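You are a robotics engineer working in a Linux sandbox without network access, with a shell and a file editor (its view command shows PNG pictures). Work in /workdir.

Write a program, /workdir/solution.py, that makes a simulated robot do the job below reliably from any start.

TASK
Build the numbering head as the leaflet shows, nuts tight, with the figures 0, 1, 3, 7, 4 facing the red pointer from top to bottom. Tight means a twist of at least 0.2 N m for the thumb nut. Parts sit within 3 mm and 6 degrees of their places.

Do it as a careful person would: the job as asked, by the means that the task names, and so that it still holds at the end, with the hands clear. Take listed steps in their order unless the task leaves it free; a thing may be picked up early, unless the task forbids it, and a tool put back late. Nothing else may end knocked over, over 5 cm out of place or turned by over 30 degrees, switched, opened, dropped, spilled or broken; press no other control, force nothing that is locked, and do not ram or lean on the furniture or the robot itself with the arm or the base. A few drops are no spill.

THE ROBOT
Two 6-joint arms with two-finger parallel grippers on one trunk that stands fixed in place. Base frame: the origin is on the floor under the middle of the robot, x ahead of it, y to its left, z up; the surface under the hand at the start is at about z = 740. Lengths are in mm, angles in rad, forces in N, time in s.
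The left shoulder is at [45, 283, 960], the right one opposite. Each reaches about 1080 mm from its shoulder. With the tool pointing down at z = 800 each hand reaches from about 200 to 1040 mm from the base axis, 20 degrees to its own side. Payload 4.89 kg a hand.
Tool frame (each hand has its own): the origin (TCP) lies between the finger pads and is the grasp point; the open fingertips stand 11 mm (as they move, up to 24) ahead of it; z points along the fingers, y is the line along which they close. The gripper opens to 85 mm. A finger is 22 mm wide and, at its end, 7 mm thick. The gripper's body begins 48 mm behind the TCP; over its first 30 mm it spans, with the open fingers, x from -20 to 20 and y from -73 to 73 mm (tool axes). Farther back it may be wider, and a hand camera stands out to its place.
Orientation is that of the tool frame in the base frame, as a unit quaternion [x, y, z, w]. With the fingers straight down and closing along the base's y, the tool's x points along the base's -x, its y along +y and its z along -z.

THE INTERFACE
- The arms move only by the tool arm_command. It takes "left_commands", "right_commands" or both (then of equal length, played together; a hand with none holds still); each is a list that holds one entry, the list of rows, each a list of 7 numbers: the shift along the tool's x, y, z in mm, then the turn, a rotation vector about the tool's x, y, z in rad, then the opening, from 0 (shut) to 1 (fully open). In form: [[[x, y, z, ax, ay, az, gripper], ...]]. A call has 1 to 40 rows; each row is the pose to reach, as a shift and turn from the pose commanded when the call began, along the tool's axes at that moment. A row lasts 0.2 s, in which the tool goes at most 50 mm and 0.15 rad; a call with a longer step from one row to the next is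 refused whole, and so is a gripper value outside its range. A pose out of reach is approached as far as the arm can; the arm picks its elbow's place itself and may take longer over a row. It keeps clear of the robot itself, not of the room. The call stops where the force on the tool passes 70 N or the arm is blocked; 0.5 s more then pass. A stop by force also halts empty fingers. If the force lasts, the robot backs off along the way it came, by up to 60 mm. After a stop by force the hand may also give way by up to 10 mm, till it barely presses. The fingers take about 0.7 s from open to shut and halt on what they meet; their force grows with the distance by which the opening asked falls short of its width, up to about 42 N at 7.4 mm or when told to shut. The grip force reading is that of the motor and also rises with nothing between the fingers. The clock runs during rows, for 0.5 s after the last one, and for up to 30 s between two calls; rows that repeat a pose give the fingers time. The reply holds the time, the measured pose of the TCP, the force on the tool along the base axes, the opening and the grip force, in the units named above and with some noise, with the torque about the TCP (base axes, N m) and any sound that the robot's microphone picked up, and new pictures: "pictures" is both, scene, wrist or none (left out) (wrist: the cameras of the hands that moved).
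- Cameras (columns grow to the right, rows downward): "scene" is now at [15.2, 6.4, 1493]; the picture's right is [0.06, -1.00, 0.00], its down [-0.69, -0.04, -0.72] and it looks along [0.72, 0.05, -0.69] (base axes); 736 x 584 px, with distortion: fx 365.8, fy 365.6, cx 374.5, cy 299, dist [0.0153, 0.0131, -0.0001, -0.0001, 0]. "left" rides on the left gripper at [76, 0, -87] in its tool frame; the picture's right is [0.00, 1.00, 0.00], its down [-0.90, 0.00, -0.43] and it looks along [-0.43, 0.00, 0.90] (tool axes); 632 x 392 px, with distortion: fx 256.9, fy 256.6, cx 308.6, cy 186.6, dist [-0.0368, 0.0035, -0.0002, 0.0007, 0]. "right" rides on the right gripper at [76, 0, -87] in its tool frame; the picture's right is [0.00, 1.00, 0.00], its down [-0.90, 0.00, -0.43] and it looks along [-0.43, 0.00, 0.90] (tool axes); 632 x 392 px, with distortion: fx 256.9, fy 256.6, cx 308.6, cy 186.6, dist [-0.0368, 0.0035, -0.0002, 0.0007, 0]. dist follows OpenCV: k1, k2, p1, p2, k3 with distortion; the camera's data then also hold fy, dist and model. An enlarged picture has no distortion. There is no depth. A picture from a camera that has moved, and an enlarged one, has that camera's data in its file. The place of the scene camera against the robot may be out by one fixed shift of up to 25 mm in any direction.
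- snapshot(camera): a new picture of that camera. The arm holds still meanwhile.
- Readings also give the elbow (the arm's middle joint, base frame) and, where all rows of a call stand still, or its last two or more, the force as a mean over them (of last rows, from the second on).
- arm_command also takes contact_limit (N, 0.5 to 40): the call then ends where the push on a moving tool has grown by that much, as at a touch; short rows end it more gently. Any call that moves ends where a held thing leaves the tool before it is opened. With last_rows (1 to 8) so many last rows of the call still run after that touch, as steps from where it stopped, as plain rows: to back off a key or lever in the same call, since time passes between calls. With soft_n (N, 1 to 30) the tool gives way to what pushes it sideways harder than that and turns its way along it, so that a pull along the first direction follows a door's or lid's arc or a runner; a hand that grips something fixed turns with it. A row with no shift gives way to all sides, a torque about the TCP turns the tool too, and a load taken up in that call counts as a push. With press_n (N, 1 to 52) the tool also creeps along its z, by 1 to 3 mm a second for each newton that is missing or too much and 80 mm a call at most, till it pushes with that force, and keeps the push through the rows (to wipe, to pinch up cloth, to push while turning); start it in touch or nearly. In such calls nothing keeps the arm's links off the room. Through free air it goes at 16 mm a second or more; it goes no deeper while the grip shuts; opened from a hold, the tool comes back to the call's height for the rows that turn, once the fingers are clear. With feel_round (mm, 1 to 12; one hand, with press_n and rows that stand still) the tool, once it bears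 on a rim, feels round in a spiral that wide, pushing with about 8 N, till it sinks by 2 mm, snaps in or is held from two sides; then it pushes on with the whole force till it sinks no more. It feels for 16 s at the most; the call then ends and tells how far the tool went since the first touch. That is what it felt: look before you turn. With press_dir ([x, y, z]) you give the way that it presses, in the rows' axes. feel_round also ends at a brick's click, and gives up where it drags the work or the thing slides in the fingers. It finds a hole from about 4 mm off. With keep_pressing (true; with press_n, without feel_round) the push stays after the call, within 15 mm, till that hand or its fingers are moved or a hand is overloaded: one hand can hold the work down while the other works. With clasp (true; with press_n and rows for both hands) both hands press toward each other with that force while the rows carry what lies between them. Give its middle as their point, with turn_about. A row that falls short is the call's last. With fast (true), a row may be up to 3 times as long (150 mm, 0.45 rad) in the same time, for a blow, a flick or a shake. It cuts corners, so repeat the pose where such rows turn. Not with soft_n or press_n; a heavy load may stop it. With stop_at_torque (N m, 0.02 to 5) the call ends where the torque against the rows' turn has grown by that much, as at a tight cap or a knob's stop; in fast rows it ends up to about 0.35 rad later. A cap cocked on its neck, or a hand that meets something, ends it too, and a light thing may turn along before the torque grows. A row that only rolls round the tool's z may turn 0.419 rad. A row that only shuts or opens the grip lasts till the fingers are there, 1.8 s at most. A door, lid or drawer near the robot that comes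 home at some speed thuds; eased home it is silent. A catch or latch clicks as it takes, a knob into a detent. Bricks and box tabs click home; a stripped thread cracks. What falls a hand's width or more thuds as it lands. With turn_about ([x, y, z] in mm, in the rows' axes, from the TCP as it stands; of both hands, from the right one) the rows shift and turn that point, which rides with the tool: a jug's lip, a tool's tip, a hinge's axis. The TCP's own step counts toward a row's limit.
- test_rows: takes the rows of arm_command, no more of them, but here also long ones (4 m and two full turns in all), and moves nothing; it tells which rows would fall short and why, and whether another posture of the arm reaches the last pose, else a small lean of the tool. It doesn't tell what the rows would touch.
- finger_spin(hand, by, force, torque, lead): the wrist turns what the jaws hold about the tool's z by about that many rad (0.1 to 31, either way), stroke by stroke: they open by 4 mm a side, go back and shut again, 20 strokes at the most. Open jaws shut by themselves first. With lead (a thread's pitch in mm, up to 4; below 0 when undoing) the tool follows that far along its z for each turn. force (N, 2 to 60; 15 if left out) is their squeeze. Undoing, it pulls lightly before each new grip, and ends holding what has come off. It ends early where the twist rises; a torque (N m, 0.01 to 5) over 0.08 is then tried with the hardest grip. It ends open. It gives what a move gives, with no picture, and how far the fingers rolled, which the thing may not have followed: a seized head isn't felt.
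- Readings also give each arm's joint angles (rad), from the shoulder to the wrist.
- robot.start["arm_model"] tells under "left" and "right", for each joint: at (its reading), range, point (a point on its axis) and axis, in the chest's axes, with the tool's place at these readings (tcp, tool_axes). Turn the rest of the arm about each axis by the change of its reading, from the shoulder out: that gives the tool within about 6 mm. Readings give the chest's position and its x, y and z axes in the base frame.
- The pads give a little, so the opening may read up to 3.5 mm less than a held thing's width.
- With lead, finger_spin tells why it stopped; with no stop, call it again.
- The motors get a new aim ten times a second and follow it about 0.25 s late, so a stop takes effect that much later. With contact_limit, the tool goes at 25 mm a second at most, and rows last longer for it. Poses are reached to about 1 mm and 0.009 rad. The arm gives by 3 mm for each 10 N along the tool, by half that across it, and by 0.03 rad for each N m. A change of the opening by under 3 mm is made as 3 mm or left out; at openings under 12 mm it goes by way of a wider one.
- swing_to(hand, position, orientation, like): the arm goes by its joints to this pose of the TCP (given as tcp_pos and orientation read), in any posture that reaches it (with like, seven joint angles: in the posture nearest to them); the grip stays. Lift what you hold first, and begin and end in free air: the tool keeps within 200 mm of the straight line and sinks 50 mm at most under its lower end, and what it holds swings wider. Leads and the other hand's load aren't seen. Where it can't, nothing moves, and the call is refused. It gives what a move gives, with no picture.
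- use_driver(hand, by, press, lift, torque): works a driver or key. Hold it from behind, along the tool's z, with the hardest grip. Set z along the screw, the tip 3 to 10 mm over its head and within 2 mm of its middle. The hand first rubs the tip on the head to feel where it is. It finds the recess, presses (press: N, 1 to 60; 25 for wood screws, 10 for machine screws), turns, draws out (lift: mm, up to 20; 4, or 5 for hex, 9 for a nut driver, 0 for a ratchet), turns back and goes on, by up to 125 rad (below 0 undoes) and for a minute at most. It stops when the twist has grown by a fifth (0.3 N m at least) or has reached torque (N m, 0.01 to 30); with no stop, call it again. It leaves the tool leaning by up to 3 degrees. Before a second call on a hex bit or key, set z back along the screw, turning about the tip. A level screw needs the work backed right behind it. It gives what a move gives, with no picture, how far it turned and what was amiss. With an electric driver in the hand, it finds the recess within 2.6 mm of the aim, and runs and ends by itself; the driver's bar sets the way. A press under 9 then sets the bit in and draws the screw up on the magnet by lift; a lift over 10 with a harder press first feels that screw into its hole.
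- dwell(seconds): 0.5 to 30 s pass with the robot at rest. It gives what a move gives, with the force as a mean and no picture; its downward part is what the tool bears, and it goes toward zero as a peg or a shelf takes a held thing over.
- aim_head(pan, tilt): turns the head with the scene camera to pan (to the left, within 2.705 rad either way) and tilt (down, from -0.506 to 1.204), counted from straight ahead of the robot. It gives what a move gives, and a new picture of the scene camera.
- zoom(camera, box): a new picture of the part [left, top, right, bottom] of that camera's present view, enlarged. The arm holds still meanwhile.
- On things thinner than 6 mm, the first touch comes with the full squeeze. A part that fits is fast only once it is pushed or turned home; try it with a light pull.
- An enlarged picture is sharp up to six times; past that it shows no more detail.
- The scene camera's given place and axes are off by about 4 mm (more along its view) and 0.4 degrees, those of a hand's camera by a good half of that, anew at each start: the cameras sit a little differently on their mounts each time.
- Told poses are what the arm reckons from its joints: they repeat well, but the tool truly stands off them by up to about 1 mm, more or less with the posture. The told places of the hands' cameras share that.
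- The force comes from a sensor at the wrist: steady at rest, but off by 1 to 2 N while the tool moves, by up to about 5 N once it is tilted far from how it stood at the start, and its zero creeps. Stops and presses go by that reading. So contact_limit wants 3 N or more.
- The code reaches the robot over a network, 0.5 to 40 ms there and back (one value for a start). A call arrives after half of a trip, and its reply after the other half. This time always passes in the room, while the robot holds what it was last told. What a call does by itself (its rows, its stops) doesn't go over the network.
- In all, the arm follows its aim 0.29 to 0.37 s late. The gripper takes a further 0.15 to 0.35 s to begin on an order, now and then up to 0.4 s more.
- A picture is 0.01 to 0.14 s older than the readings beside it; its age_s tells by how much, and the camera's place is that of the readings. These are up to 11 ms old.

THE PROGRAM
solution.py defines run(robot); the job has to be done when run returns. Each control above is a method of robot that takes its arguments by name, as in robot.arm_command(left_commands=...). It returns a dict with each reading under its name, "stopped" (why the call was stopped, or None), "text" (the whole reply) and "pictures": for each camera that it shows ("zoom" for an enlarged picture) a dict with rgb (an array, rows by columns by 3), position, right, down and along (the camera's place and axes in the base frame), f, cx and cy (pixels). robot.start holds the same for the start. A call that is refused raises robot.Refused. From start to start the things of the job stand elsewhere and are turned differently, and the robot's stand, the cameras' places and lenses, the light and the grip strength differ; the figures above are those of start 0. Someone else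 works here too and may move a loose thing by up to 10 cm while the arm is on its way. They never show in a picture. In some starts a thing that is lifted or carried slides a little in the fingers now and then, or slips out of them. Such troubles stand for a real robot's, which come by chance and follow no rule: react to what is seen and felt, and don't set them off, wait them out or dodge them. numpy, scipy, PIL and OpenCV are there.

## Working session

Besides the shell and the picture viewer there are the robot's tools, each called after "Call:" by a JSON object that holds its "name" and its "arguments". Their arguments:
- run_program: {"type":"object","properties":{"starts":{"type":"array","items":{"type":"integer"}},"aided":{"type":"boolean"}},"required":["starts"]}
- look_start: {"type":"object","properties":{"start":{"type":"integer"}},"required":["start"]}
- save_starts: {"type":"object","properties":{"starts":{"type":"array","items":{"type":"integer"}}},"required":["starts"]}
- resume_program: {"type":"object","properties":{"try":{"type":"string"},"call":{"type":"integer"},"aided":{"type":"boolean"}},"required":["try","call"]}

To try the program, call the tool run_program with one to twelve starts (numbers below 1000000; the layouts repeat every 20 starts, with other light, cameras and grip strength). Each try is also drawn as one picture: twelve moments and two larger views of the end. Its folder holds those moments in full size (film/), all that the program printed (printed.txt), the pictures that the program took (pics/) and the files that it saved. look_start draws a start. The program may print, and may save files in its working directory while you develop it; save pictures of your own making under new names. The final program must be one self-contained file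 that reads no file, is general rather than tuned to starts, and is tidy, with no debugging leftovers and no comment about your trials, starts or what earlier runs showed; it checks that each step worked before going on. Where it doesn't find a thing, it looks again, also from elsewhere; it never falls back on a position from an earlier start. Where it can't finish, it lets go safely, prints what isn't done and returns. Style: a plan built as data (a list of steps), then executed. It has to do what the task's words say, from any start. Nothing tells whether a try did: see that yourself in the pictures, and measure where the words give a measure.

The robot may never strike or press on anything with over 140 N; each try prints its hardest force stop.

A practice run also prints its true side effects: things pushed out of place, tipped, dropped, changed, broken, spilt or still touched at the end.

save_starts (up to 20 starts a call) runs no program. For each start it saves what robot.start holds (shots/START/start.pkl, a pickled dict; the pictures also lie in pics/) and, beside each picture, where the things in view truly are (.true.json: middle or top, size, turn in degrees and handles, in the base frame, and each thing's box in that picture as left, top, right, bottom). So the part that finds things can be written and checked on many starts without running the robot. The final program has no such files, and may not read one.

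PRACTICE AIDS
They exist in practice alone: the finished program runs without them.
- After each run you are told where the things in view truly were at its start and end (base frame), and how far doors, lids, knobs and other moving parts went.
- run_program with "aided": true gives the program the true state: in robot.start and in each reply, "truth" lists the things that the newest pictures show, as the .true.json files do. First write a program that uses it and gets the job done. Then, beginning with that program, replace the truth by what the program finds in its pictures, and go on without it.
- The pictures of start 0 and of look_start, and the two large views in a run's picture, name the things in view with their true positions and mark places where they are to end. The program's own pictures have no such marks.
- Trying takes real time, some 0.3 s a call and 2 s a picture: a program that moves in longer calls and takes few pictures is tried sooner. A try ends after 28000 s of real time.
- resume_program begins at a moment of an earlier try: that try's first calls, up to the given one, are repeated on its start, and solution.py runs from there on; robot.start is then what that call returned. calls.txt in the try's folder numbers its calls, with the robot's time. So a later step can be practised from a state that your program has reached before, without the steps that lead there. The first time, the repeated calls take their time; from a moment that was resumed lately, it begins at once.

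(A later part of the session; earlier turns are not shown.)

```bash
cd /workdir && cat dev/p4_vision.py dev/p5_survey.py
```

```text
# ---------------------------------------------------------------- measuring in pictures

USUAL_BRIGHTNESS, MOST_GAIN = 85.0, 3.0


class View:
    """A camera without distortion; axes holds its right, down and along as columns, gain lifts edges in dim places."""

    def __init__(self, picture, eye=None, axes=None):
        self.rgb = picture["rgb"]
        self.eye = np.array(picture["position"] if eye is None else eye, float)
        self.axes = camera_axes(picture) if axes is None else axes
        self.f, self.middle = picture["f"], np.array([picture["cx"], picture["cy"]])
        self.size = np.array(self.rgb.shape[1::-1])
        self.cover = np.zeros(self.rgb.shape[:2], np.float32)
        self.smooth = cv2.GaussianBlur(self.rgb.astype(np.float32), (0, 0), 1.0)
        self.gain = np.clip(USUAL_BRIGHTNESS / cv2.blur(self.smooth.mean(axis=2) + 5, (41, 41)), 1, MOST_GAIN)

    def project(self, points):
        seen = (points - self.eye) @ self.axes
        return self.middle + self.f * seen[..., :2] / np.maximum(seen[..., 2:], 1.0)

    def box_round(self, points):
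        """The zoom box that holds the points."""
        pixels = np.clip(self.project(points), 0, self.size)
        low = np.minimum(np.floor(pixels.min(axis=0)), self.size - 24)
        return [int(v) for v in (*low, *np.maximum(np.ceil(pixels.max(axis=0)), low + 24))]

    def hide(self, points):
        """Leaves out of all measuring what lies behind the convex body with these corners."""
        pixels = np.clip(self.project(points), -2e4, 2e4).astype(np.int32)
        body = cv2.fillConvexPoly(np.zeros_like(self.cover), cv2.convexHull(pixels), float(points[:, 2].max()))
        self.cover = np.maximum(self.cover, cv2.dilate(body, np.ones((5, 5))))

    def shows(self, points):
        pixels = self.project(points)
        inside = np.all((pixels >= 2) & (pixels < self.size - 3), axis=-1)
        return inside & (points[..., 2] > sample(self.cover, pixels, cv2.INTER_NEAREST))

    def edge_maps(self, blur, count=8):
        """For each of count directions, how clearly there is an edge across it."""
        image = cv2.GaussianBlur(self.smooth, (0, 0), blur)
        gx, gy = (cv2.Sobel(image, -1, dx, 1 - dx) * (self.gain[..., None] * blur / 8) for dx in (1, 0))
        xx, xy, yy = (np.sum(a * b, axis=2) for a, b in ((gx, gx), (gx, gy), (gy, gy)))
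        maps = []
        for angle in np.arange(count) * np.pi / count:
            c, s = np.cos(angle), np.sin(angle)
            across = np.maximum(c * c * xx + 2 * c * s * xy + s * s * yy, 0)
            maps.append(np.sqrt(across) * across / (xx + yy + 1e-3) / (np.sqrt(xx + yy) + 12))
        return np.array(maps, np.float32)


def camera_axes(picture):
    return Rotation.from_matrix(np.column_stack([picture[k] for k in ("right", "down", "along")])).as_matrix()


def sample(image, pixels, how=cv2.INTER_LINEAR):
    flat = pixels.reshape(-1, pixels.shape[-2], 2).astype(np.float32)
    return cv2.remap(image, flat, None, how).reshape(pixels.shape[:-1] + image.shape[2:])


def seen_edges(view, thing):
    """The thing's edge points in space, their pixels and the edge normals in the picture."""
    eye = thing.local(view.eye)
    points, along = thing.shape.edges(eye)
    crosswise = abs(along @ unit(eye)) < 0.97
    points, along = points[crosswise], along[crosswise]
    pixels = view.project(thing.place(points))
    tangent = unit(view.project(thing.place(points + 0.1 * along)) - pixels + 1e-9)
    return thing.place(points), pixels, tangent[:, ::-1] * [1, -1]


def search(view, guesses, span, plane, keep):
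    """Slides each guess by up to span in a plane; returns those that lie best on edges."""
    plane = np.eye(3)[:2] if plane is None else plane
    pixel = norm(guesses[0].centre - view.eye) / view.f
    step = max(span / 20, 2.5 * pixel)
    maps = view.edge_maps(round(0.7 * step / pixel))
    ticks = np.arange(-np.ceil(span / step), np.ceil(span / step) + 1) * step
    shifts = np.stack(np.meshgrid(ticks, ticks), axis=-1) @ plane
    peaks = []
    for guess in guesses:
        points, _, normals = seen_edges(view, guess)
        way = np.round(np.arctan2(normals[:, 1], normals[:, 0]) / np.pi * len(maps)).astype(int) % len(maps)
        points = points + shifts[:, :, None]
        column, row = np.moveaxis(np.clip(np.round(view.project(points)), 0, view.size - 1).astype(int), -1, 0)
        score = np.where(view.shows(points), maps[way, row, column], 0.15).mean(axis=-1)
        for i, j in zip(*np.nonzero(score >= cv2.dilate(score, np.ones((3, 3))))):
            peaks.append((score[i, j], Thing(guess.shape, guess.centre + shifts[i, j], guess.axes)))
    return [thing for _, thing in sorted(peaks, key=lambda peak: -peak[0])[:keep]], step / pixel


def edge_offsets(view, pixels, normals, window):
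    """How far along each normal the nearest clear edge lies, and how clear it is."""
    offsets = np.arange(-window - 1.5, window + 1.6, 0.5)
    line = pixels[:, None] + offsets[:, None] * normals[:, None]
    aside = normals[:, None, ::-1] * [1, -1]
    profile = sum(sample(view.smooth, line + k * aside) for k in (-2, 0, 2)) / 3
    slope = norm(profile[:, 2:] - profile[:, :-2], axis=-1) * sample(view.gain, pixels[:, None])
    before, here, after = slope[:, :-2], slope[:, 1:-1], slope[:, 2:]
    offsets = offsets[2:-2]
    clearness = np.where((here >= before) & (here > after), here ** 2 / (here ** 2 + 16), 0)
    best = np.argmax(clearness * here ** 0.3 * np.exp(-(offsets / window) ** 2), axis=1)
    before, here, after, clearness = (a[np.arange(len(best)), best] for a in (before, here, after, clearness))
    between = np.clip(0.5 * (before - after) / np.minimum(before - 2 * here + after, -1e-6), -0.5, 0.5)
    return offsets[best] + 0.5 * between, clearness


def refine(view, guess, slack, frame, window):
    """Fits a thing to the picture's edges; returns it and the share of its edges that agree.

    slack tells how far it may be expected to shift along and turn about the frame's axes.
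    """
    thing, state = guess, np.zeros(6)
    for window in np.geomspace(max(window, 4.0), 2.0, 7):
        points, pixels, normals = seen_edges(view, thing)
        shown = view.shows(points)
        if shown.sum() < 30:
            return thing, 0.0
        points, pixels, normals = points[shown], pixels[shown], normals[shown]
        offsets, clearness = edge_offsets(view, pixels, normals, window)
        moves = [*frame.T, *(np.cross(axis, points - thing.centre) for axis in frame.T)]
        slopes = np.column_stack([np.sum((view.project(points + 1e-3 * move) - pixels) * normals, axis=1)
                                  for move in moves]) * 1e3
        change = np.zeros(6)
        for _ in range(4):
            weight = clearness / (1 + ((offsets - slopes @ change) / (0.4 * window)) ** 2) ** 2
            weighted = slopes.T * weight * 2 / window
            change = np.linalg.solve(weighted @ slopes + np.diag(slack ** -2.0),
                                     weighted @ offsets - state / slack ** 2)
        state += change
        thing = Thing(guess.shape, guess.centre + frame @ state[:3], turn(frame @ state[3:]) @ guess.axes)
    return thing, float(np.mean(clearness * np.exp(-((offsets - slopes @ change) / 1.2) ** 2)))


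def measure(view, guesses, span, slack, frame=np.eye(3), plane=None, likely=lambda thing: 1.0):
    """The best fit near any of the guesses, and the share of its edges that agree, times how likely it is."""
    starts, window = search(view, guesses, span, plane, keep=4 + len(guesses) // 15)
    fits = [refine(view, start, np.array(slack, float), frame, 2 * window) for start in starts]
    return max(((thing, quality * likely(thing)) for thing, quality in fits), key=lambda fit: fit[1])


def drawn_figures():
    """The figures 0 to 9 as they are printed on a disc, 4 pixels to the mm."""
    cells = np.zeros((10, 40, 30), np.float32)
    for figure, cell in enumerate(cells):
        page = cv2.putText(np.zeros((150, 150), np.uint8), str(figure), (20, 120), cv2.FONT_HERSHEY_SIMPLEX, 4, 1, 15)
        left, top, width, height = cv2.boundingRect(page)
        half = 6 if figure == 1 else 11
        cell[4:36, 15 - half:15 + half] = cv2.resize(page[top:top + height, left:left + width], (2 * half, 32))
        cell[:] = cv2.GaussianBlur(cell, (0, 0), 1.5)
    return cells.reshape(10, -1)


FIGURES = drawn_figures()
FIGURE_STEP = np.pi / 5


def figure_cells(view, disc):
    """The brightness all over the ten places on the disc's top where figures stand, and which of them are seen."""
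    out, aside = np.meshgrid(17.5 + (np.arange(40) - 19.5) / 4, (np.arange(30) - 14.5) / 4, indexing="ij")
    cell = np.column_stack([out.ravel(), aside.ravel(), np.full(out.size, DISC.height / 2)])
    points = np.array([disc.place(cell @ turn(k * FIGURE_STEP * UP).T) for k in range(10)])
    return sample(view.smooth, view.project(points)).sum(axis=2), view.shows(points).all(axis=1)


def read_disc(view, disc):
    """The disc with its x turned to the figure 0, or None if its figures can't be made out."""
    cells, shown = figure_cells(view, disc)
    if shown.sum() < 4:
        return None
    ink, drawn = (unit(values - values.mean(axis=1, keepdims=True) + 1e-6) for values in (-cells, FIGURES))
    scores = np.array([np.sum(ink * np.roll(drawn, k, axis=0), axis=1)[shown].mean() for k in range(10)])
    second, best = np.argsort(scores)[-2:]
    note("read", scores[best], scores[best] - scores[second], np.median((cells.std(axis=1) / cells.mean(axis=1))[shown]))
    if scores[best] - scores[second] < 0.1:
        return None
    return Thing(DISC, disc.centre, disc.axes @ turn(best * FIGURE_STEP * UP))


def figures_on_top(view, disc):
    """The disc with its z to the side that bears the figures, as far as this view tells."""
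    facing = unit(view.eye - disc.centre) @ disc.axes[:, 2]
    seen = disc if facing > 0 else overturned(disc)
    cells, shown = figure_cells(view, seen)
    if abs(facing) < 0.3 or shown.sum() < 4:
        return disc
    if np.median((cells.std(axis=1) / cells.mean(axis=1))[shown]) < 0.04:
        return overturned(seen)
    return read_disc(view, seen) or seen


# ---------------------------------------------------------------- finding things on the table

CELL = 2.0
BURNT = 248.0
GRID = np.stack(np.meshgrid(np.arange(450, 1300, CELL), np.arange(-900, 900, CELL), [0.0], indexing="ij"), -1)[:, :, 0]


def tint(rgb):
    """Redness, yellowness and lightness."""
    logs = np.log(rgb + 8)
    return np.stack([logs[..., 0] - logs[..., 1], logs[..., 1] - logs[..., 2], logs.mean(axis=-1)], axis=-1)


def colours(views, table):
    """For each of one camera's views, which pixels have which of the things' colours, judged against the table's."""
    points = GRID + TABLE_Z * UP
    samples = [sample(view.smooth, view.project(points))[table & view.shows(points)] for view in views]
    wood = np.vstack(samples)
    wood = wood[wood[:, 0] > 1.2 * wood[:, 2]]
    if not len(wood):
        raise Trouble("the table isn't seen")
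    hue = np.median(tint(wood[wood[:, 0] <= max(BURNT, wood[:, 0].min())]), axis=0)[:2]
    for view, seen in zip(views, samples):
        red, yellow, light = np.moveaxis(tint(view.smooth) - [*hue, np.median(tint(seen)[:, 2])], 2, 0)
        burnt = view.smooth > BURNT
        yield {"wood": ((abs(red) < 0.07) | burnt[..., 0]) & (abs(yellow) < 0.1) & (light > -0.7),
               "white": (red < -0.08) & (red > -0.32) & (yellow < -0.13) & (light > -0.7) | burnt[..., 2],
               "green": (red < -0.3) & (light < 0.2) & ~burnt[..., 0],
               "brass": (yellow > 0.33) & (light > -1.3),
               "black": light < -1.1}


class TableMap:
    """The colours that some cameras' views show, laid out as if seen from straight above."""

    def __init__(self, cameras, table=None):
        ahead = (abs(GRID[..., 0] - 820) < 140) & (abs(GRID[..., 1]) < 520)
        self.views = [view for views in cameras for view in views]
        self.colours = [classes for views in cameras for classes in colours(views, ahead if table is None else table)]
        self.table = table
        if table is None:
            wood = largest_patch(self.layer("wood", TABLE_Z), 12)
            middle, size, angle = cv2.minAreaRect(cv2.findNonZero(wood))
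            corners = cv2.boxPoints((middle, (size[0] - 20 / CELL, size[1] - 20 / CELL), angle))
            self.table = cv2.fillConvexPoly(np.zeros_like(wood), corners.astype(np.int32), 1) > 0

    def layer(self, colour, z):
        """Where the colour is seen, if it lies at that height."""
        points, found = GRID + z * UP, np.zeros(GRID.shape[:2], bool)
        for view, classes in zip(self.views, self.colours):
            seen = sample(classes[colour].astype(np.uint8), view.project(points), cv2.INTER_NEAREST) > 0
            found |= seen & view.shows(points)
        return found.astype(np.uint8)

    def hide(self, points):
        for view in self.views:
            view.hide(points)

    def shows(self, thing):
        return any(view.shows(thing.corners()).mean() > 0.8 for view in self.views)

    def best_view(self, thing):
        return max(self.views, key=lambda view: view.shows(thing.corners()).mean()
                   - 0.1 * norm(view.project(thing.centre) / view.size - 0.5))

    def leaflet(self):
        """The leaflet, found by its white foot; it leans back from there."""
        found = self.matches("white", TABLE_Z, rectangle(40, LEAFLET.width + 6, 50), np.arange(-8, 9) * 0.025, 0.25)
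        if not found:
            raise Trouble("the leaflet isn't seen")
        spot, yaw = found[0]
        axes = turn(yaw * UP) @ turn([0, LEAFLET_LEAN - np.pi / 2, 0])
        foot = spot + TABLE_Z * UP - 22 * heading(yaw)
        return Thing(LEAFLET, foot + LEAFLET.outline[:, 0].max() * axes[:, 0], axes)

    def base(self):
        """Where the plate of the base lies, roughly."""
        share = cv2.blur(self.layer("green", PLATE_Z - 5).astype(np.float32), (65, 65)) * self.table
        if share.max() < 0.4:
            raise Trouble("the base isn't seen")
        return GRID.reshape(-1, 3)[share.argmax()]

    def matches(self, colour, z, outline, yaws=(0.0,), least=0.35):
        """Places and yaws at which the colour fills an outline but not the band round it."""
        layer, half = self.layer(colour, z).astype(np.float32), int(norm(outline, axis=1).max() / CELL) + 10
        scores = []
        for yaw in yaws:
            corners = np.round((at_height(outline, 0) @ turn(yaw * UP).T)[:, 1::-1] / CELL + half)
            inside = cv2.fillConvexPoly(np.zeros((2 * half + 1,) * 2, np.float32), corners.astype(np.int32), 1)
            band = cv2.dilate(inside, np.ones((15, 15))) - inside
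            scores.append(cv2.filter2D(layer, -1, inside / inside.sum() - band / band.sum()))
        best, score = np.argmax(scores, axis=0), np.max(scores, axis=0) * self.table
        return [(GRID[at], yaws[best[at]]) for at in peaks(score, least, 1.7 * outline.max())]

    def sleeves(self):
        """Places where something black stands upright."""
        points = GRID + (TABLE_Z + 15) * UP
        shares = []
        for view, classes in zip(self.views, self.colours):
            black = cv2.blur(classes["black"].astype(np.float32), (5, 5))
            column = np.mean([sample(black, view.project(points + z * UP)) for z in range(-5, 86, 10)], axis=0)
            beside = np.maximum(*(np.roll(column, cells, axis=1) for cells in (-12, 12)))
            shares.append((column - 0.6 * beside) * self.table * view.shows(points))
        return [GRID[at] for at in peaks(np.max(shares, axis=0), 0.6, 150)]

    def patches(self, colour):
        """The few places where most of the colour is seen."""
        share = cv2.blur(self.layer(colour, TABLE_Z + 8).astype(np.float32), (11, 11)) * self.table
        return [GRID[at] for at in peaks(share, 0.2, 55)[:4]]

    def parts(self, base):
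        """All loose parts that are seen, each with the place it was seen from."""
        groups = [[standing(DISC, spot, yaw=yaw) for yaw in (0, 0.21, 0.42)]
                  for spot, _ in self.matches("white", TABLE_Z + DISC.height, circle(22))]
        groups += [[standing(RING, spot, RAIL_Z), standing(NUT, spot)]
                   for spot, _ in self.matches("brass", TABLE_Z + NUT.height, RING.outline)]
        groups += [[standing(SLEEVE, spot, TABLE_Z + STAND.height)] for spot in self.sleeves()]
        found = [self.fit(group) for group in groups]
        self.hide(base.corners())
        found += [self.fit([standing(CHEEK, spot, yaw=yaw + more) for more in (-0.1, 0, 0.1)])
                  for spot, yaw in self.matches("green", TABLE_Z + CHEEK.height, CHEEK.outline, HALF_TURN)]
        return [(thing, eye) for thing, eye, quality in found if quality > 0.38]

    def fit(self, guesses):
        view = self.best_view(guesses[0])
        thing, quality = measure(view, guesses, 12, LYING_FLAT)
        return thing, view.eye, quality


HALF_TURN = np.arange(18) * np.pi / 18
LYING_FLAT = (5, 5, 0.1, 0.001, 0.001, 0.1)


def largest_patch(mask, narrowest):
    """The largest connected patch of the mask, without its thin offshoots."""
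    mask = cv2.morphologyEx(mask, cv2.MORPH_OPEN, np.ones((int(narrowest / CELL) | 1,) * 2))
    count, labels, stats, _ = cv2.connectedComponentsWithStats(mask)
    if count < 2:
        raise Trouble("the table isn't seen")
    return (labels == 1 + stats[1:, cv2.CC_STAT_AREA].argmax()).astype(np.uint8)


def peaks(score, least, apart):
    """The grid cells where the score is highest, no two of them close together."""
    score, found = cv2.GaussianBlur(score.astype(np.float32), (0, 0), 1.0), []
    while score.max() > least and len(found) < 12:
        found.append(np.unravel_index(score.argmax(), score.shape))
        cv2.circle(score, (int(found[-1][1]), int(found[-1][0])), int(apart / CELL), 0, cv2.FILLED)
    return found
```

```bash
cd /workdir && cat dev/p6_arm.py dev/p7_bench.py | head -c 29000
```

```text
# ---------------------------------------------------------------- the arms

FULL_OPENING = 85.0
PAD_HALF_WIDTH = 11.0
EYE_IN_TOOL = np.array([75.6, 0.0, -86.6])
TOOL_LENGTH, WRIST_LENGTH, WRIST_OFFSET, LINK_RADIUS, HAND_RADIUS = 242.0, 100.0, 134.0, 55.0, 75.0
STRETCH, ROLL = 806.0, 2.95
ROW_SHIFT, ROW_TURN, ROWS_A_CALL = 25.0, 0.12, 25
TOUCH_FORCE = 6.0
SMALLEST_VIEW = 32.0


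def fingertip(opening):
    """How far the fingertips stand ahead of the TCP."""
    return np.interp(opening, [17, 25, 36, 46, 59, 72, 85], [24, 23.6, 22.8, 21.5, 18.9, 15.5, 11])


def gripper_boxes(opening):
    """Lowest and highest corners of boxes that hold the gripper's half with y > 0."""
    tip, pad = fingertip(opening), opening / 2
    return np.array([[[-PAD_HALF_WIDTH, pad, tip - 8], [PAD_HALF_WIDTH, pad + 8, tip]],
                     [[-PAD_HALF_WIDTH, pad, tip - 36], [PAD_HALF_WIDTH, pad + 15, tip - 8]],
                     [[-20, pad, -78], [20, pad + 31, tip - 36]],
                     [[-20, 8, -55], [20, pad + 8, tip - 40]],
                     [[-15, pad, -48], [15, pad / 2 + 49, -30]],
                     [[-20, 0, -97], [20, 69, -48]],
                     [[-40, 0, -TOOL_LENGTH], [40, 45, -78]],
                     [[38, 0, -125], [98, 25, -78]],
                     [[-63, 0, -135], [-38, 30, -75]]])


def box_corners(boxes):
    return np.stack([boxes[:, choice, range(3)] for choice in np.ndindex(2, 2, 2)], axis=1)


def underside(pose, opening, held=None):
    """The height of the lowest point of the gripper and of what it holds."""
    points = box_corners(gripper_boxes(opening)).reshape(-1, 3)
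    if held is not None:
        points = np.vstack([points, held.corners()])
    return pose[2] + np.min(points @ tool_axes(pose)[2])


def line(start, end):
    """Poses a row apart, up to end."""
    way = end - start
    rows = int(max(norm(way[:3]) / ROW_SHIFT, norm(way[3:]) / ROW_TURN)) + 1
    return list(np.linspace(start, end, rows + 1)[1:])


def path_through(poses):
    return [pose for start, end in zip(poses, poses[1:]) if norm(end - start) > 1e-6 for pose in line(start, end)]


def in_tool(thing, pose):
    axes = tool_axes(pose)
    return Thing(thing.shape, (thing.centre - pose[:3]) @ axes, axes.T @ thing.axes)


class Controls:
    """The robot's controls, with the latest readings."""

    def __init__(self, robot):
        self.robot, self.readings = robot, robot.start

    def call(self, control, **arguments):
        try:
            reply = getattr(self.robot, control)(**arguments)
        except self.robot.Refused as refusal:
            raise Trouble(f"{control} was refused: {refusal}") from refusal
        if "left_tcp_pos" in reply:
            self.readings = reply
        return reply

    def zoom(self, camera, whole, points):
        return self.call("zoom", camera=camera, box=whole.box_round(points))["pictures"]["zoom"]


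class Arm:
    def __init__(self, controls, side):
        start = controls.robot.start
        self.controls, self.side, self.sign = controls, side, 1 if side == "left" else -1
        self.shoulder = np.add(start["chest position"], start["arm_model"][side]["point"][0])
        self.lens = start["pictures"][side]
        self.eye, self.camera_axes = EYE_IN_TOOL, self.axes.T @ camera_axes(self.lens)
        self.home = np.array([480.0, self.sign * 300.0, 1330.0, 0.0, 0.0])
        self.bound = np.inf
        self.asked_opening = FULL_OPENING
        self.held = None

    def reading(self, name):
        return self.controls.readings[f"{self.side}_{name}"]

    @property
    def position(self):
        return np.array(self.reading("tcp_pos"))

    @property
    def axes(self):
        return Rotation.from_quat(self.reading("orientation")).as_matrix()

    @property
    def opening(self):
        return float(self.reading("opening"))

    @property
    def pose(self):
        axes = self.axes
        yaw = bearing(axes[:, 1]) - np.pi / 2
        return self.unwound(np.array([*self.position, yaw, np.arctan2(axes[:, 2] @ heading(yaw), -axes[2, 2])]))

    @property
    def is_parked(self):
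        return norm(self.position - self.drawn_in(self.home)[:3]) < 30

    def from_tool(self, thing):
        return Thing(thing.shape, self.position + self.axes @ thing.centre, self.axes @ thing.axes)

    def to_tool(self, thing):
        return Thing(thing.shape, (thing.centre - self.position) @ self.axes, self.axes.T @ thing.axes)

    # What the arm can reach, and how near it comes to things.

    def posture(self, pose):
        """The bearing of the arm's plane, the wrist's outer and inner joint, and the tool's roll."""
        axes = tool_axes(pose)
        outer = pose[:3] - TOOL_LENGTH * axes[:, 2]
        away = outer - self.shoulder
        swing = bearing(away) + self.sign * np.arcsin(min(1, WRIST_OFFSET / norm(away[:2])))
        link = unit(np.cross(axes[:, 2], heading(swing + np.pi / 2)))
        return swing, outer, outer - WRIST_LENGTH * link, np.arctan2(link @ axes[:, 1], -link @ axes[:, 0])

    def unwound(self, pose):
        swing = self.posture(pose)[0]
        return np.array([*pose[:3], swing + wrap(pose[3] - swing), pose[4]])

    def shortfall(self, pose):
        swing, _, inner, _ = self.posture(pose)
        return np.hypot((inner - self.shoulder) @ heading(swing), inner[2] - self.shoulder[2]) - STRETCH

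    def forearm_end(self, pose):
        swing, _, inner, _ = self.posture(pose)
        return inner + self.sign * WRIST_OFFSET * heading(swing + np.pi / 2)

    def overhang(self, pose):
        """How far the forearm is out past its bound by the table's end, beyond which there may be a wall."""
        return self.sign * self.forearm_end(pose)[1] - self.bound

    def reaches(self, pose, leeway=0.0):
        swing, _, _, roll = self.posture(pose)
        return (max(abs(roll), abs(wrap(pose[3] - swing))) <= ROLL + 0.04 * leeway
                and max(self.shortfall(pose), self.overhang(pose)) <= 3 * leeway)

    def drawn_in(self, pose, by=0.0):
        """The pose moved towards the shoulder by that much, and on till it is within reach and bounds."""
        inward = heading(bearing(self.shoulder - pose[:3]))
        pose = shifted(pose, inward * by)
        for _ in range(4):
            too_far, too_wide = max(0.0, self.shortfall(pose)), max(0.0, self.overhang(pose))
            pose = shifted(pose, inward * too_far - [0, self.sign * too_wide, 0])
        return pose

    def gaps(self, pose, obstacles, opening, held=None):
        """How far the hand and forearm are from the table (but for the fingers), the parked hand and each obstacle."""
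        axes, boxes = tool_axes(pose), gripper_boxes(opening)
        (_, outer, inner, _), forearm = self.posture(pose), self.forearm_end(pose)
        links = np.vstack([outer, inner, np.linspace(forearm, (3 * forearm + self.shoulder) / 4, 4)])
        from_parked = np.minimum(links - self.home[:3] * [1, -1, 1], [np.inf, np.inf, 0])
        gaps = [pose[2] + np.min(box_corners(boxes[2:]) @ axes[2]) - TABLE_Z,
                norm(from_parked, axis=1).min() - LINK_RADIUS - HAND_RADIUS]
        for points in obstacles:
            gap = 100.0
            local = (points - pose[:3]) @ axes
            local = local[np.sum((local + 70 * UP) ** 2, axis=1) < 185 ** 2]
            if len(local):
                if held is not None:
                    gap = held.shape.gap_to(held.local(local))
                local[:, 1] = abs(local[:, 1])
                outside = np.maximum(np.maximum(boxes[:, None, 0] - local, local - boxes[:, None, 1]), 0)
                gap = min(gap, np.sqrt(np.sum(outside ** 2, axis=-1).min()))
            high = points[points[:, 2] > links[:, 2].min() - LINK_RADIUS - 30]
            if len(high):
                gap = min(gap, norm(high[:, None] - links, axis=-1).min() - LINK_RADIUS)
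            gaps.append(gap)
        return np.array(gaps)

    # Moving and looking.

    def play(self, rows, **options):
        """Runs the rows; tells whether they were ended early, as the options asked."""
        rows = [[float(value) for value in (*row, self.asked_opening / FULL_OPENING)] for row in rows]
        stopped = self.controls.call("arm_command", **{f"{self.side}_commands": [rows]}, **options)["stopped"]
        if self.held is not None and ("left the tool" in (stopped or "") or self.opening < self.held.shape.width - 6):
            name, self.held = self.held.shape.name, None
            raise Trouble(f"the {name} slipped out of the fingers")
        if stopped and not options:
            raise Trouble(f"the {self.side} arm was stopped: {stopped}")
        return bool(stopped)

    def follow(self, poses, **options):
        poses = [*poses, poses[-1]]
        for first in range(0, len(poses), ROWS_A_CALL):
            position, axes = self.position, self.axes
            rows = [[*((pose[:3] - position) @ axes), *Rotation.from_matrix(axes.T @ tool_axes(pose)).as_rotvec()]
                    for pose in poses[first:first + ROWS_A_CALL]]
            if self.play(rows, **options):
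                return True
        if norm(self.position - poses[-1][:3]) > 6:
            raise Trouble(f"the {self.side} arm didn't get there")
        return False

    def go(self, pose):
        self.follow(line(self.pose, pose))

    def touch(self, pose, force=TOUCH_FORCE):
        """Goes slowly towards the pose; tells whether it met something on the way."""
        return self.follow(line(self.pose, pose), contact_limit=force)

    def press(self, shifts, force, **options):
        """Goes through the shifts while bearing straight down with that force."""
        self.play(np.pad(shifts @ self.axes, [(0, 0), (0, 3)]), press_n=force, press_dir=(-UP @ self.axes).tolist(),
                  **options)

    def rise(self, height):
        self.go(self.drawn_in(shifted(self.pose, height * UP)))

    def set_opening(self, opening):
        if opening != self.asked_opening:
            self.asked_opening = opening
            self.play(np.zeros((2, 6)))

    def view(self, points, past_gripper=True):
        """An enlarged picture of the points from this hand's camera."""
        eye, axes = self.position + self.axes @ self.eye, self.axes @ self.camera_axes
        points = np.vstack([points, points.mean(axis=0) + at_height(circle(SMALLEST_VIEW, 4), 0) @ axes.T])
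        view = View(self.controls.zoom(self.side, View(self.lens, eye, axes), points), eye, axes)
        if past_gripper:
            for corners in box_corners(gripper_boxes(self.opening)[:3]):
                for mirror in (1, -1):
                    view.hide(self.position + (corners * [1, mirror, 1]) @ self.axes.T)
            if self.held is not None:
                view.hide(self.from_tool(self.held).corners())
        return view


# ---------------------------------------------------------------- the workbench and what is on it

FAIR_FIT, GOOD_FIT, SURE_FIT, CLEAR_FIT = 0.33, 0.42, 0.54, 0.62
ROUTE_GAP, WALL_GAP, SAME_PLACE = 15.0, 22.0, 12.0
CARRY_Z = TABLE_Z + 38
ON_THE_TABLE = (5, 5, 2, 0.02, 0.02, 0.1)
ANYHOW = (5, 5, 2, 0.1, 0.1, 0.1)


@dataclass(frozen=True)
class Seat:
    """Where a part belongs: on which posts, how high over the plate, and with which figure in front."""
    shape: Shape
    posts: tuple
    level: float
    figure: int = 0

    def on(self, base):
        spot = base.place([np.mean([POSTS[post][0] for post in self.posts]), 0, BASE.height / 2 + POST_HEIGHT])
        return standing(self.shape, spot, PLATE_Z + self.level, base.yaw - self.figure * FIGURE_STEP)


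def surroundings(thing, margin):
    """Points around a thing, for choosing a picture's box."""
    return np.vstack([thing.corners() + margin * heading(angle) for angle in np.arange(4) * np.pi / 2])


def upright_pose(arm, spot, z):
    """The tool straight down over the spot, with its roll in the middle of its range."""
    pose = np.array([spot[0], spot[1], z, 0.0, 0.0])
    pose[3] = arm.posture(pose)[0]
    return pose


class Bench:
    """Keeps track of where things are, and moves the hands among them."""

    def __init__(self, robot):
        self.controls = Controls(robot)
        self.arms = [Arm(self.controls, side) for side in ("left", "right")]
        self.head, self.head_shift, self.lined_up = None, np.zeros(3), False
        self.map = self.table = self.leaflet = self.base = self.board = self.stand = None
        self.loose, self.filled, self.blocked_grips = [], [], []

    def posts(self):
        return [Seat(POST, (post,), 0).on(self.base) for post in POSTS]

    def mounted(self):
        return [seat.on(self.base) for seat in self.filled]

    def to_mount(self, shape):
        return COUNTS[shape] - sum(seat.shape is shape for seat in self.filled)

    def missing(self, shape):
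        return self.to_mount(shape) - sum(thing.shape is shape for thing in self.loose)

    def add_loose(self, thing):
        self.loose = [other for other in self.loose if other.distance(thing) > SAME_PLACE] + [thing]

    def behind_leaflet(self, thing):
        _, aside, before = self.leaflet.local(thing.centre)
        return before < 0 and abs(aside) < LEAFLET.width / 2 + 15

    def assembly(self):
        return self.posts() + self.mounted()

    def holders(self):
        """The things that parts lie on, each before the one that it stands on."""
        things = [self.base]
        if self.board:
            things += [standing(RAIL, self.board.centre, TABLE_Z + BOARD.height, self.board.yaw), self.board]
        if self.stand:
            things += [self.stand]
        return things

    def obstacles(self, near=None, leave_out=None):
        """Points on all things, or those near a place, in groups; leave_out is what the fingers are to meet."""
        def skin(things):
            return [thing.place(thing.shape.skin) for thing in things
                    if leave_out is None or thing.shape is not leave_out.shape
                    or norm(thing.centre - leave_out.centre) > 4]

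        if self.base is None:
            return []
        peg = [standing(PEG, self.stand.centre, TABLE_Z + STAND.height)] if self.stand else []
        groups = skin([self.leaflet] + self.holders() + peg + self.loose) + [np.vstack(skin(self.assembly()))]
        if near is not None:
            groups = [points[norm((points - near)[:, :2], axis=1) < 110 + 2 * (points[:, 2] - TABLE_Z)]
                      for points in groups]
        return [points for points in groups if len(points)]

    def floor_under(self, point):
        under = [thing for thing in self.holders() + self.mounted() + self.loose
                 if np.all(abs(thing.local(point))[:2] < thing.shape.outline.max(axis=0) + 3)]
        return max([TABLE_Z] + [thing.top for thing in under if thing.top < point[2]])

    def settled(self, thing, eye):
        """The thing moved along the line of sight to where something bears it."""
        sight = (thing.centre - eye) / (thing.centre - eye)[2]
        for floor in [holder.top for holder in self.holders()] + [TABLE_Z]:
            centre = thing.centre + sight * (floor - thing.bottom)
            if abs(self.floor_under(centre) - floor) < 2:
                break
        return levelled(Thing(thing.shape, centre, thing.axes))

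    def likely(self, eye, thing):
        """From 1 down to 0 for a loose part that would be on a post, in the air or sunk into what bears it.

        A ring seen edge-on doesn't count either, since any straight rim looks like that.
        """
        edge_on = thing.shape is RING and abs(unit(thing.local(eye))[2]) < 0.2
        if edge_on or min(thing.distance(post) for post in self.posts()) < 10:
            return 0.0
        corners = thing.corners()
        lowest = thing.centre if thing.is_flat else corners[corners[:, 2].argmin()]
        floors = [self.floor_under(point) for point in (thing.centre, lowest + 3 * UP)] + [TABLE_Z] * (not thing.is_flat)
        return np.exp(-(max(0.0, min(abs(thing.bottom - floor) for floor in floors) - 2) / 4) ** 2)

    # Moving the hands.

    def ways(self, arm, held, start, goal):
        """Corner poses of ways to the goal: straight, then low over the table for a part, then over the posts."""
        def over(pose, height):
            return shifted(pose, UP * max(0.0, height - underside(pose, arm.opening, held)))

        back = (start - goal)[:3] * [1, 1, 0]
        if norm(back) < 40:
            yield [start, goal]
        for height in (CARRY_Z, CARRY_Z + 25) if held is not None else ():
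            for short in (0, 60, 110):
                if short < norm(back):
                    near = over(shifted(goal, short * unit(back)), height)
                    crossing = path_through([over(start, height), over(shifted(near, -500 * UP), height)])
                    yield [start, over(start, height), *(over(pose, height) for pose in crossing), near, goal]
        for extra, inward in ((20, 0), (20, 80), (80, 80), (80, 200), (170, 200)):
            up, down = over(start, TIP_Z + extra), over(goal, TIP_Z + extra)
            yield [start, up, arm.drawn_in(up, inward), arm.drawn_in(down, inward), down, goal]

    def route(self, arm, goal):
        """The first way that keeps well clear of everything, or else the one that comes nearest to that."""
        start, obstacles, tried = arm.pose, self.obstacles(), []
        sunk = arm.held and replace(arm.held, centre=arm.held.centre - arm.held.shape.slide * UP @ arm.axes)

        def gaps(poses):
            return np.array([arm.gaps(pose, obstacles, arm.opening, sunk).min() for pose in poses])

        ends = gaps([start, goal])
        for way in self.ways(arm, sunk, start, goal):
            path = path_through([start] + [arm.drawn_in(pose) for pose in path_through(way)]) or [goal]
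            from_ends = norm(np.array(path)[:, None, :2] - [start[:2], goal[:2]], axis=-1)
            wanted, found = np.minimum(ROUTE_GAP, np.min(ends + 0.15 * from_ends, axis=1)), gaps(path)
            if np.all(found > wanted - 1):
                return path
            if found.min() > min(*ends, 4) - 1:
                tried.append((np.min(found - wanted), path))
        if not tried:
            raise Trouble(f"no free way for the {arm.side} hand")
        return max(tried, key=lambda entry: entry[0])[1]

    def park(self, arm):
        if not arm.is_parked:
            arm.follow(self.route(arm, arm.drawn_in(arm.home)))

    def fly(self, arm, goal):
        for other in self.arms:
            if other is not arm:
                self.park(other)
        goal = arm.drawn_in(arm.unwound(goal))
        if norm(goal[:3] - arm.position) > 2 or norm(goal[3:] - arm.pose[3:]) > 0.02:
            arm.follow(self.route(arm, goal))

    # Looking with the head.

    def head_view(self, points):
        if self.head is None:
            self.head = self.controls.call("aim_head", pan=0.0, tilt=0.7)["pictures"]["scene"]
        picture = self.controls.zoom("scene", View(self.head, self.head["position"] + self.head_shift), points)
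        return View(picture, picture["position"] + self.head_shift)

    def head_views(self):
        for arm in self.arms:
            self.park(arm)
        return [self.head_view(np.array([[x, y, z] for x, z in ((540, TABLE_Z), (1180, TABLE_Z), (1000, 900))
                                         for y in (middle - 270, middle + 270)])) for middle in (-500, 0, 500)]

    def survey(self):
        """Finds all that is on the table with the head camera."""
        self.find_parts(self.find_fixtures())

    def find_fixtures(self):
        """Finds the table, the leaflet and the base with the head camera; returns its map."""
        table_map = TableMap([self.head_views()])
        self.table, self.leaflet = table_map.table, table_map.leaflet()
        for arm in self.arms:
            arm.bound = np.max(arm.sign * GRID[self.table][:, 1]) - WALL_GAP
        table_map.hide(self.leaflet.corners())
        self.find_base(table_map.base())
        return table_map

    def fit_base(self, view, spot, yaws, span, rise, seats=()):
        """The base near the spot, about rise at most off its height; a part may be at each of the seats."""
        def fit(near, yaws, span, apart):
            sight = (near.centre - view.eye) / (near.centre - view.eye)[2]
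            guesses = [standing(near.shape, near.centre + sight * (floor - near.bottom), floor, yaw)
                       for floor in TABLE_Z + np.unique(np.outer([-1, 1], np.arange(0, rise / 4, apart)))
                       for yaw in yaws]
            return measure(view, guesses, span, (5, 5, rise / 8, 0.003, 0.003, 0.05),
                           likely=lambda base: np.exp(-((base.bottom - TABLE_Z) / rise) ** 2))

        base = standing(BASE if self.to_mount(CHEEK) else STACKED_BASE, spot, yaw=yaws[0])
        for seat in (*self.filled, *seats):
            view.hide(seat.on(base).corners() - UP)
        base, quality = fit(base, yaws, span, 16)
        if quality < CLEAR_FIT:
            closer = fit(base, base.yaw + np.arange(-3, 4) * 0.035, 8, 7)
            base, quality = max((base, quality), closer, key=lambda entry: entry[1])
        note("base", base, quality)
        return base if quality > GOOD_FIT else None

    def find_base(self, spot):
        rough = [standing(BASE, spot), standing(POST, spot, PLATE_Z)]
        view = self.head_view(np.vstack([surroundings(thing, 45) for thing in rough]))
        base = self.lined_up and self.fit_base(view, self.base.centre, [self.base.yaw], 6, 4)
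        if not base:
            view.cover[:] = 0
            yaws = np.arange(48) * np.pi / 24 + (self.base.yaw if self.base else 0)
            base = self.fit_base(view, spot, yaws, 25, 6 if self.lined_up else 120)
        if not base:
            raise Trouble("the base isn't seen clearly")
        self.base = base

    def find_parts(self, table_map):
        for thing in self.assembly():
            table_map.hide(thing.corners())
        sightings = [(thing, eye) for thing, eye in table_map.parts(self.base)
                     if self.to_mount(thing.shape) and not self.behind_leaflet(thing)]
        self.find_holders([thing for thing, _ in sightings])
        hidden, self.loose = [thing for thing in self.loose if not table_map.shows(thing)], []
        for thing in [self.settled(thing, eye) for thing, eye in sightings]:
            self.add_loose(thing)
        for old in hidden:
            if self.missing(old.shape) > 0 and all(old.distance(new) > SAME_PLACE for new in self.loose):
                self.add_loose(old)
        self.map = table_map
        note("survey", self.base, self.leaflet, self.board, *self.loose)

    def find_holders(self, parts):
        """The rings' board lies under a row of them, the peg stand under the sleeve."""
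        rings = [thing for thing in parts if thing.shape is RING]
        rows = [[ring for ring in rings if abs(np.cross(unit(b.centre - a.centre), ring.centre - a.centre)[2]) < 6]
                for a, b in combinations(rings, 2)]
        row = sorted(max(rows, key=len, default=[]), key=lambda ring: ring.centre[0])
        if len(row) >= (5 if self.board else 3):
            middle = (row[0].centre + row[-1].centre) / 2
            self.board = standing(BOARD, middle, yaw=bearing(row[-1].centre - row[0].centre))
        for thing in parts:
            if thing.shape is RING and self.board:
                thing.axes = self.board.axes
            if thing.shape is SLEEVE and self.stand is None:
                self.stand = standing(STAND, thing.centre)

    # Looking with the hands.

    def sweep(self):
        """Looks for the parts from both hands, from many places over the table."""
        cameras = [[], []]
        for arm, views in zip(self.arms, cameras):
            for x, y in ((680, 450), (680, 250), (680, 60), (830, 60), (830, 250), (830, 450)):
                self.fly(arm, np.array([x, arm.sign * y, 980, 0, 0]))
                views.append(arm.view(GRID[self.table] + TABLE_Z * UP))
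        table_map = TableMap(cameras, self.table)
        table_map.hide(surroundings(self.leaflet, 8))
        self.find_parts(table_map)

    def find_fallen(self, shape):
        """Looks closely for a part: among look-alikes, where its colour is unaccounted for, and round the posts."""
        alike = [thing for thing in self.loose if thing.shape.colour == shape.colour]
        for thing in alike:
            self.map.hide(surroundings(thing, 5))
        mistaken = [thing for thing in alike if self.missing(thing.shape) < 0]
        patches = [standing(shape, spot) for spot in self.map.patches(shape.colour)]
        by_the_posts = [standing(shape, self.base.place([x, y, 0])) for x in (-35, 30) for y in (-30, 30)]
        for things, least in ((mistaken + patches, GOOD_FIT), (by_the_posts, SURE_FIT)):
            for thing in things:
                if self.missing(shape) > 0:
                    self.look_from_above(thing, least)

    def look_from_above(self, thing, least=GOOD_FIT):
        """Measures a loose part from high up; near the base, from the side that isn't hidden by the posts."""
        arm = min(self.arms, key=lambda arm: norm(arm.shoulder - thing.centre))
        pose = upright_pose(arm, thing.centre, TIP_Z + 45)
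        if thing.distance(self.base) < 120:
            pose[3] += np.clip(wrap(bearing(self.base.centre - thing.centre) - pose[3]), -2.7, 2.7)
        arm.set_opening(FULL_OPENING)
        self.fly(arm, pose)
        return self.look_at(arm, thing, 35, least)

    def base_view(self, arm, margin):
        return arm.view(np.vstack([surroundings(thing, margin) for thing in [self.base] + self.posts()]))

    def sees_base(self, arm, span=8, seats=()):
        """Measures the base anew; tells whether it is near where it was."""
        yaws = self.base.yaw + np.array([0, -span, span]) / 150
        base = self.fit_base(self.base_view(arm, span), self.base.centre, yaws, span, 4, seats)
        self.base = base or self.base
        return base is not None

    def look_at_base(self, arm, span=8):
        if not self.sees_base(arm, span):
            raise Trouble("the base isn't where it was")

    def line_up_cameras(self):
        """Finds how far each camera sits off its told place, from views of the base."""
        from_head = self.base
        for arm in sorted(self.arms, key=lambda arm: norm(arm.shoulder - from_head.centre)):
            rows, tips = [], []
            for offset in (0.0, -1.4, 1.4):
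                pose = arm.drawn_in(np.array([*self.base.centre[:2], TIP_Z + 50, 0, 0]))
                pose[3] = arm.posture(pose)[0] + offset
                self.fly(arm, pose)
                span, turns = (40, np.arange(4) * np.pi / 2) if self.base is from_head else (10, np.zeros(1))
                base = self.fit_base(self.base_view(arm, span), self.base.centre, self.base.yaw + turns, span, 30)
                if base:
                    self.base = base
                    rows.append(np.hstack([np.eye(3)[:, :2], arm.axes]))
                    tips.append(base.place([MIDWAY, 0, BASE.height / 2 + POST_HEIGHT]) - TIP_Z * UP)
            if len(rows) < 2:
                raise Trouble(f"the {arm.side} hand's camera doesn't see the base")
            error = np.linalg.lstsq(np.vstack(rows), np.concatenate(tips), rcond=None)[0][2:]
            note("eye error", error)
            arm.eye = arm.eye - error
            self.base.centre = self.base.centre - rows[-1][:, 2:] @ error
        self.head_shift = self.head_shift + self.base.centre - from_head.centre
        self.lined_up = True
        note("head shift", self.head_shift)

    def look_at(self, arm, thing, span, least=GOOD_FIT):
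        """Measures a loose part near where it was last seen, whichever way it lies; None if it isn't there."""
        self.loose = [other for other in self.loose if other is not thing]
        floors = {self.floor_under(thing.centre + out * span * heading(angle) + 200 * UP)
                  for angle in np.arange(8) * np.pi / 4 for out in (0, 0.7)}
        kinds = [(shape, floor) for shape in ((RING, NUT) if thing.shape in (RING, NUT) else (thing.shape,))
                 for floor in floors]
        turns = {DISC: (0, -0.21, 0.21), CHEEK: (0, -0.1, 0.1)}.get(thing.shape, (0,))
        guesses = [thing] + [lying(shape, thing.centre, floor, turn(more * UP) @ thing.axes)
                             for shape, floor in kinds for more in turns]
        view = arm.view(np.vstack([surroundings(guess, span + 3) for guess in guesses]))
        for other in self.assembly() + [other for other in self.loose if other.distance(thing) > SAME_PLACE]:
            view.hide(other.corners() + UP)
        likely = partial(self.likely, view.eye)
        found, quality = measure(view, guesses, span, ON_THE_TABLE if thing.is_flat else ANYHOW, likely=likely)
        if quality < CLEAR_FIT:
            guesses = [lying(shape, thing.centre, floor, axes) for shape, floor in kinds for axes
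```

```bash
cd /workdir && cat dev/p6_arm.py dev/p7_bench.py | tail -c +29001
```

```text
 in ways_to_lie(shape)]
            fallen, its_quality = measure(view, guesses, span, ANYHOW, likely=likely)
            note("plain", found, quality, "any", fallen, its_quality)
            if its_quality - 0.04 > quality:
                found, quality = fallen, its_quality - 0.04
        found = levelled(figures_on_top(view, found) if found.shape is DISC else found)
        note("part", found, quality, view)
        if quality < least:
            return None
        if found.shape is RING and self.board and found.is_flat and abs(found.bottom - RAIL_Z) < 3:
            aside = self.board.local(found.centre)[1]
            self.board.centre = self.board.place([0, aside if abs(aside) < 15 else 0, 0])
        self.add_loose(found)
        return found

    def look_in_hand(self, arm):
        """Measures how the part sits between the fingers."""
        expected = arm.from_tool(arm.held)
        guesses = [Thing(expected.shape, expected.centre - slide * UP, turn(lean * arm.axes[:, 1]) @ expected.axes)
                   for slide in np.arange(0, expected.shape.slide + 1, 7.5) for lean in (0, -0.12, 0.12)]
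        view = arm.view(np.vstack([surroundings(guess, 10) for guess in guesses]), past_gripper=False)
        found, quality = measure(view, guesses, 6, (3, 0.5, 2, 0.005, 0.1, 0.01), arm.axes, arm.axes.T[::2])
        note("held", arm.to_tool(found), quality, arm.held)
        if quality < FAIR_FIT:
            raise Trouble(f"the {expected.shape.name} isn't seen in the fingers")
        arm.held = arm.to_tool(found)

    def look_at_seat(self, arm, seat, least):
        """The part that is at its seat or held up over it; None if there is none."""
        expected, fits = seat.on(self.base), []
        turns = np.arange(-1, 2) * 0.21 if seat.shape is DISC else [0]
        for span in (3, TIP_Z + 2 - expected.bottom):
            guesses = [Thing(seat.shape, expected.centre + rise * UP, turn(more * UP) @ expected.axes)
                       for rise in np.arange(0, span, 2.0) for more in turns]
            view = arm.view(np.vstack([surroundings(guess, 10) for guess in (guesses[0], guesses[-1])]))
            fits.append((*measure(view, guesses, 0.1, (0.6, 0.6, 3, 0.02, 0.02, 0.1)), view))
            note("seat", *fits[-1][:2], expected)
            if fits[-1][1] > CLEAR_FIT:
                break
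        found, quality, view = max(fits, key=lambda fit: fit[1])
        if quality < least:
            return None
        return read_disc(view, found) if seat.shape is DISC else found
```

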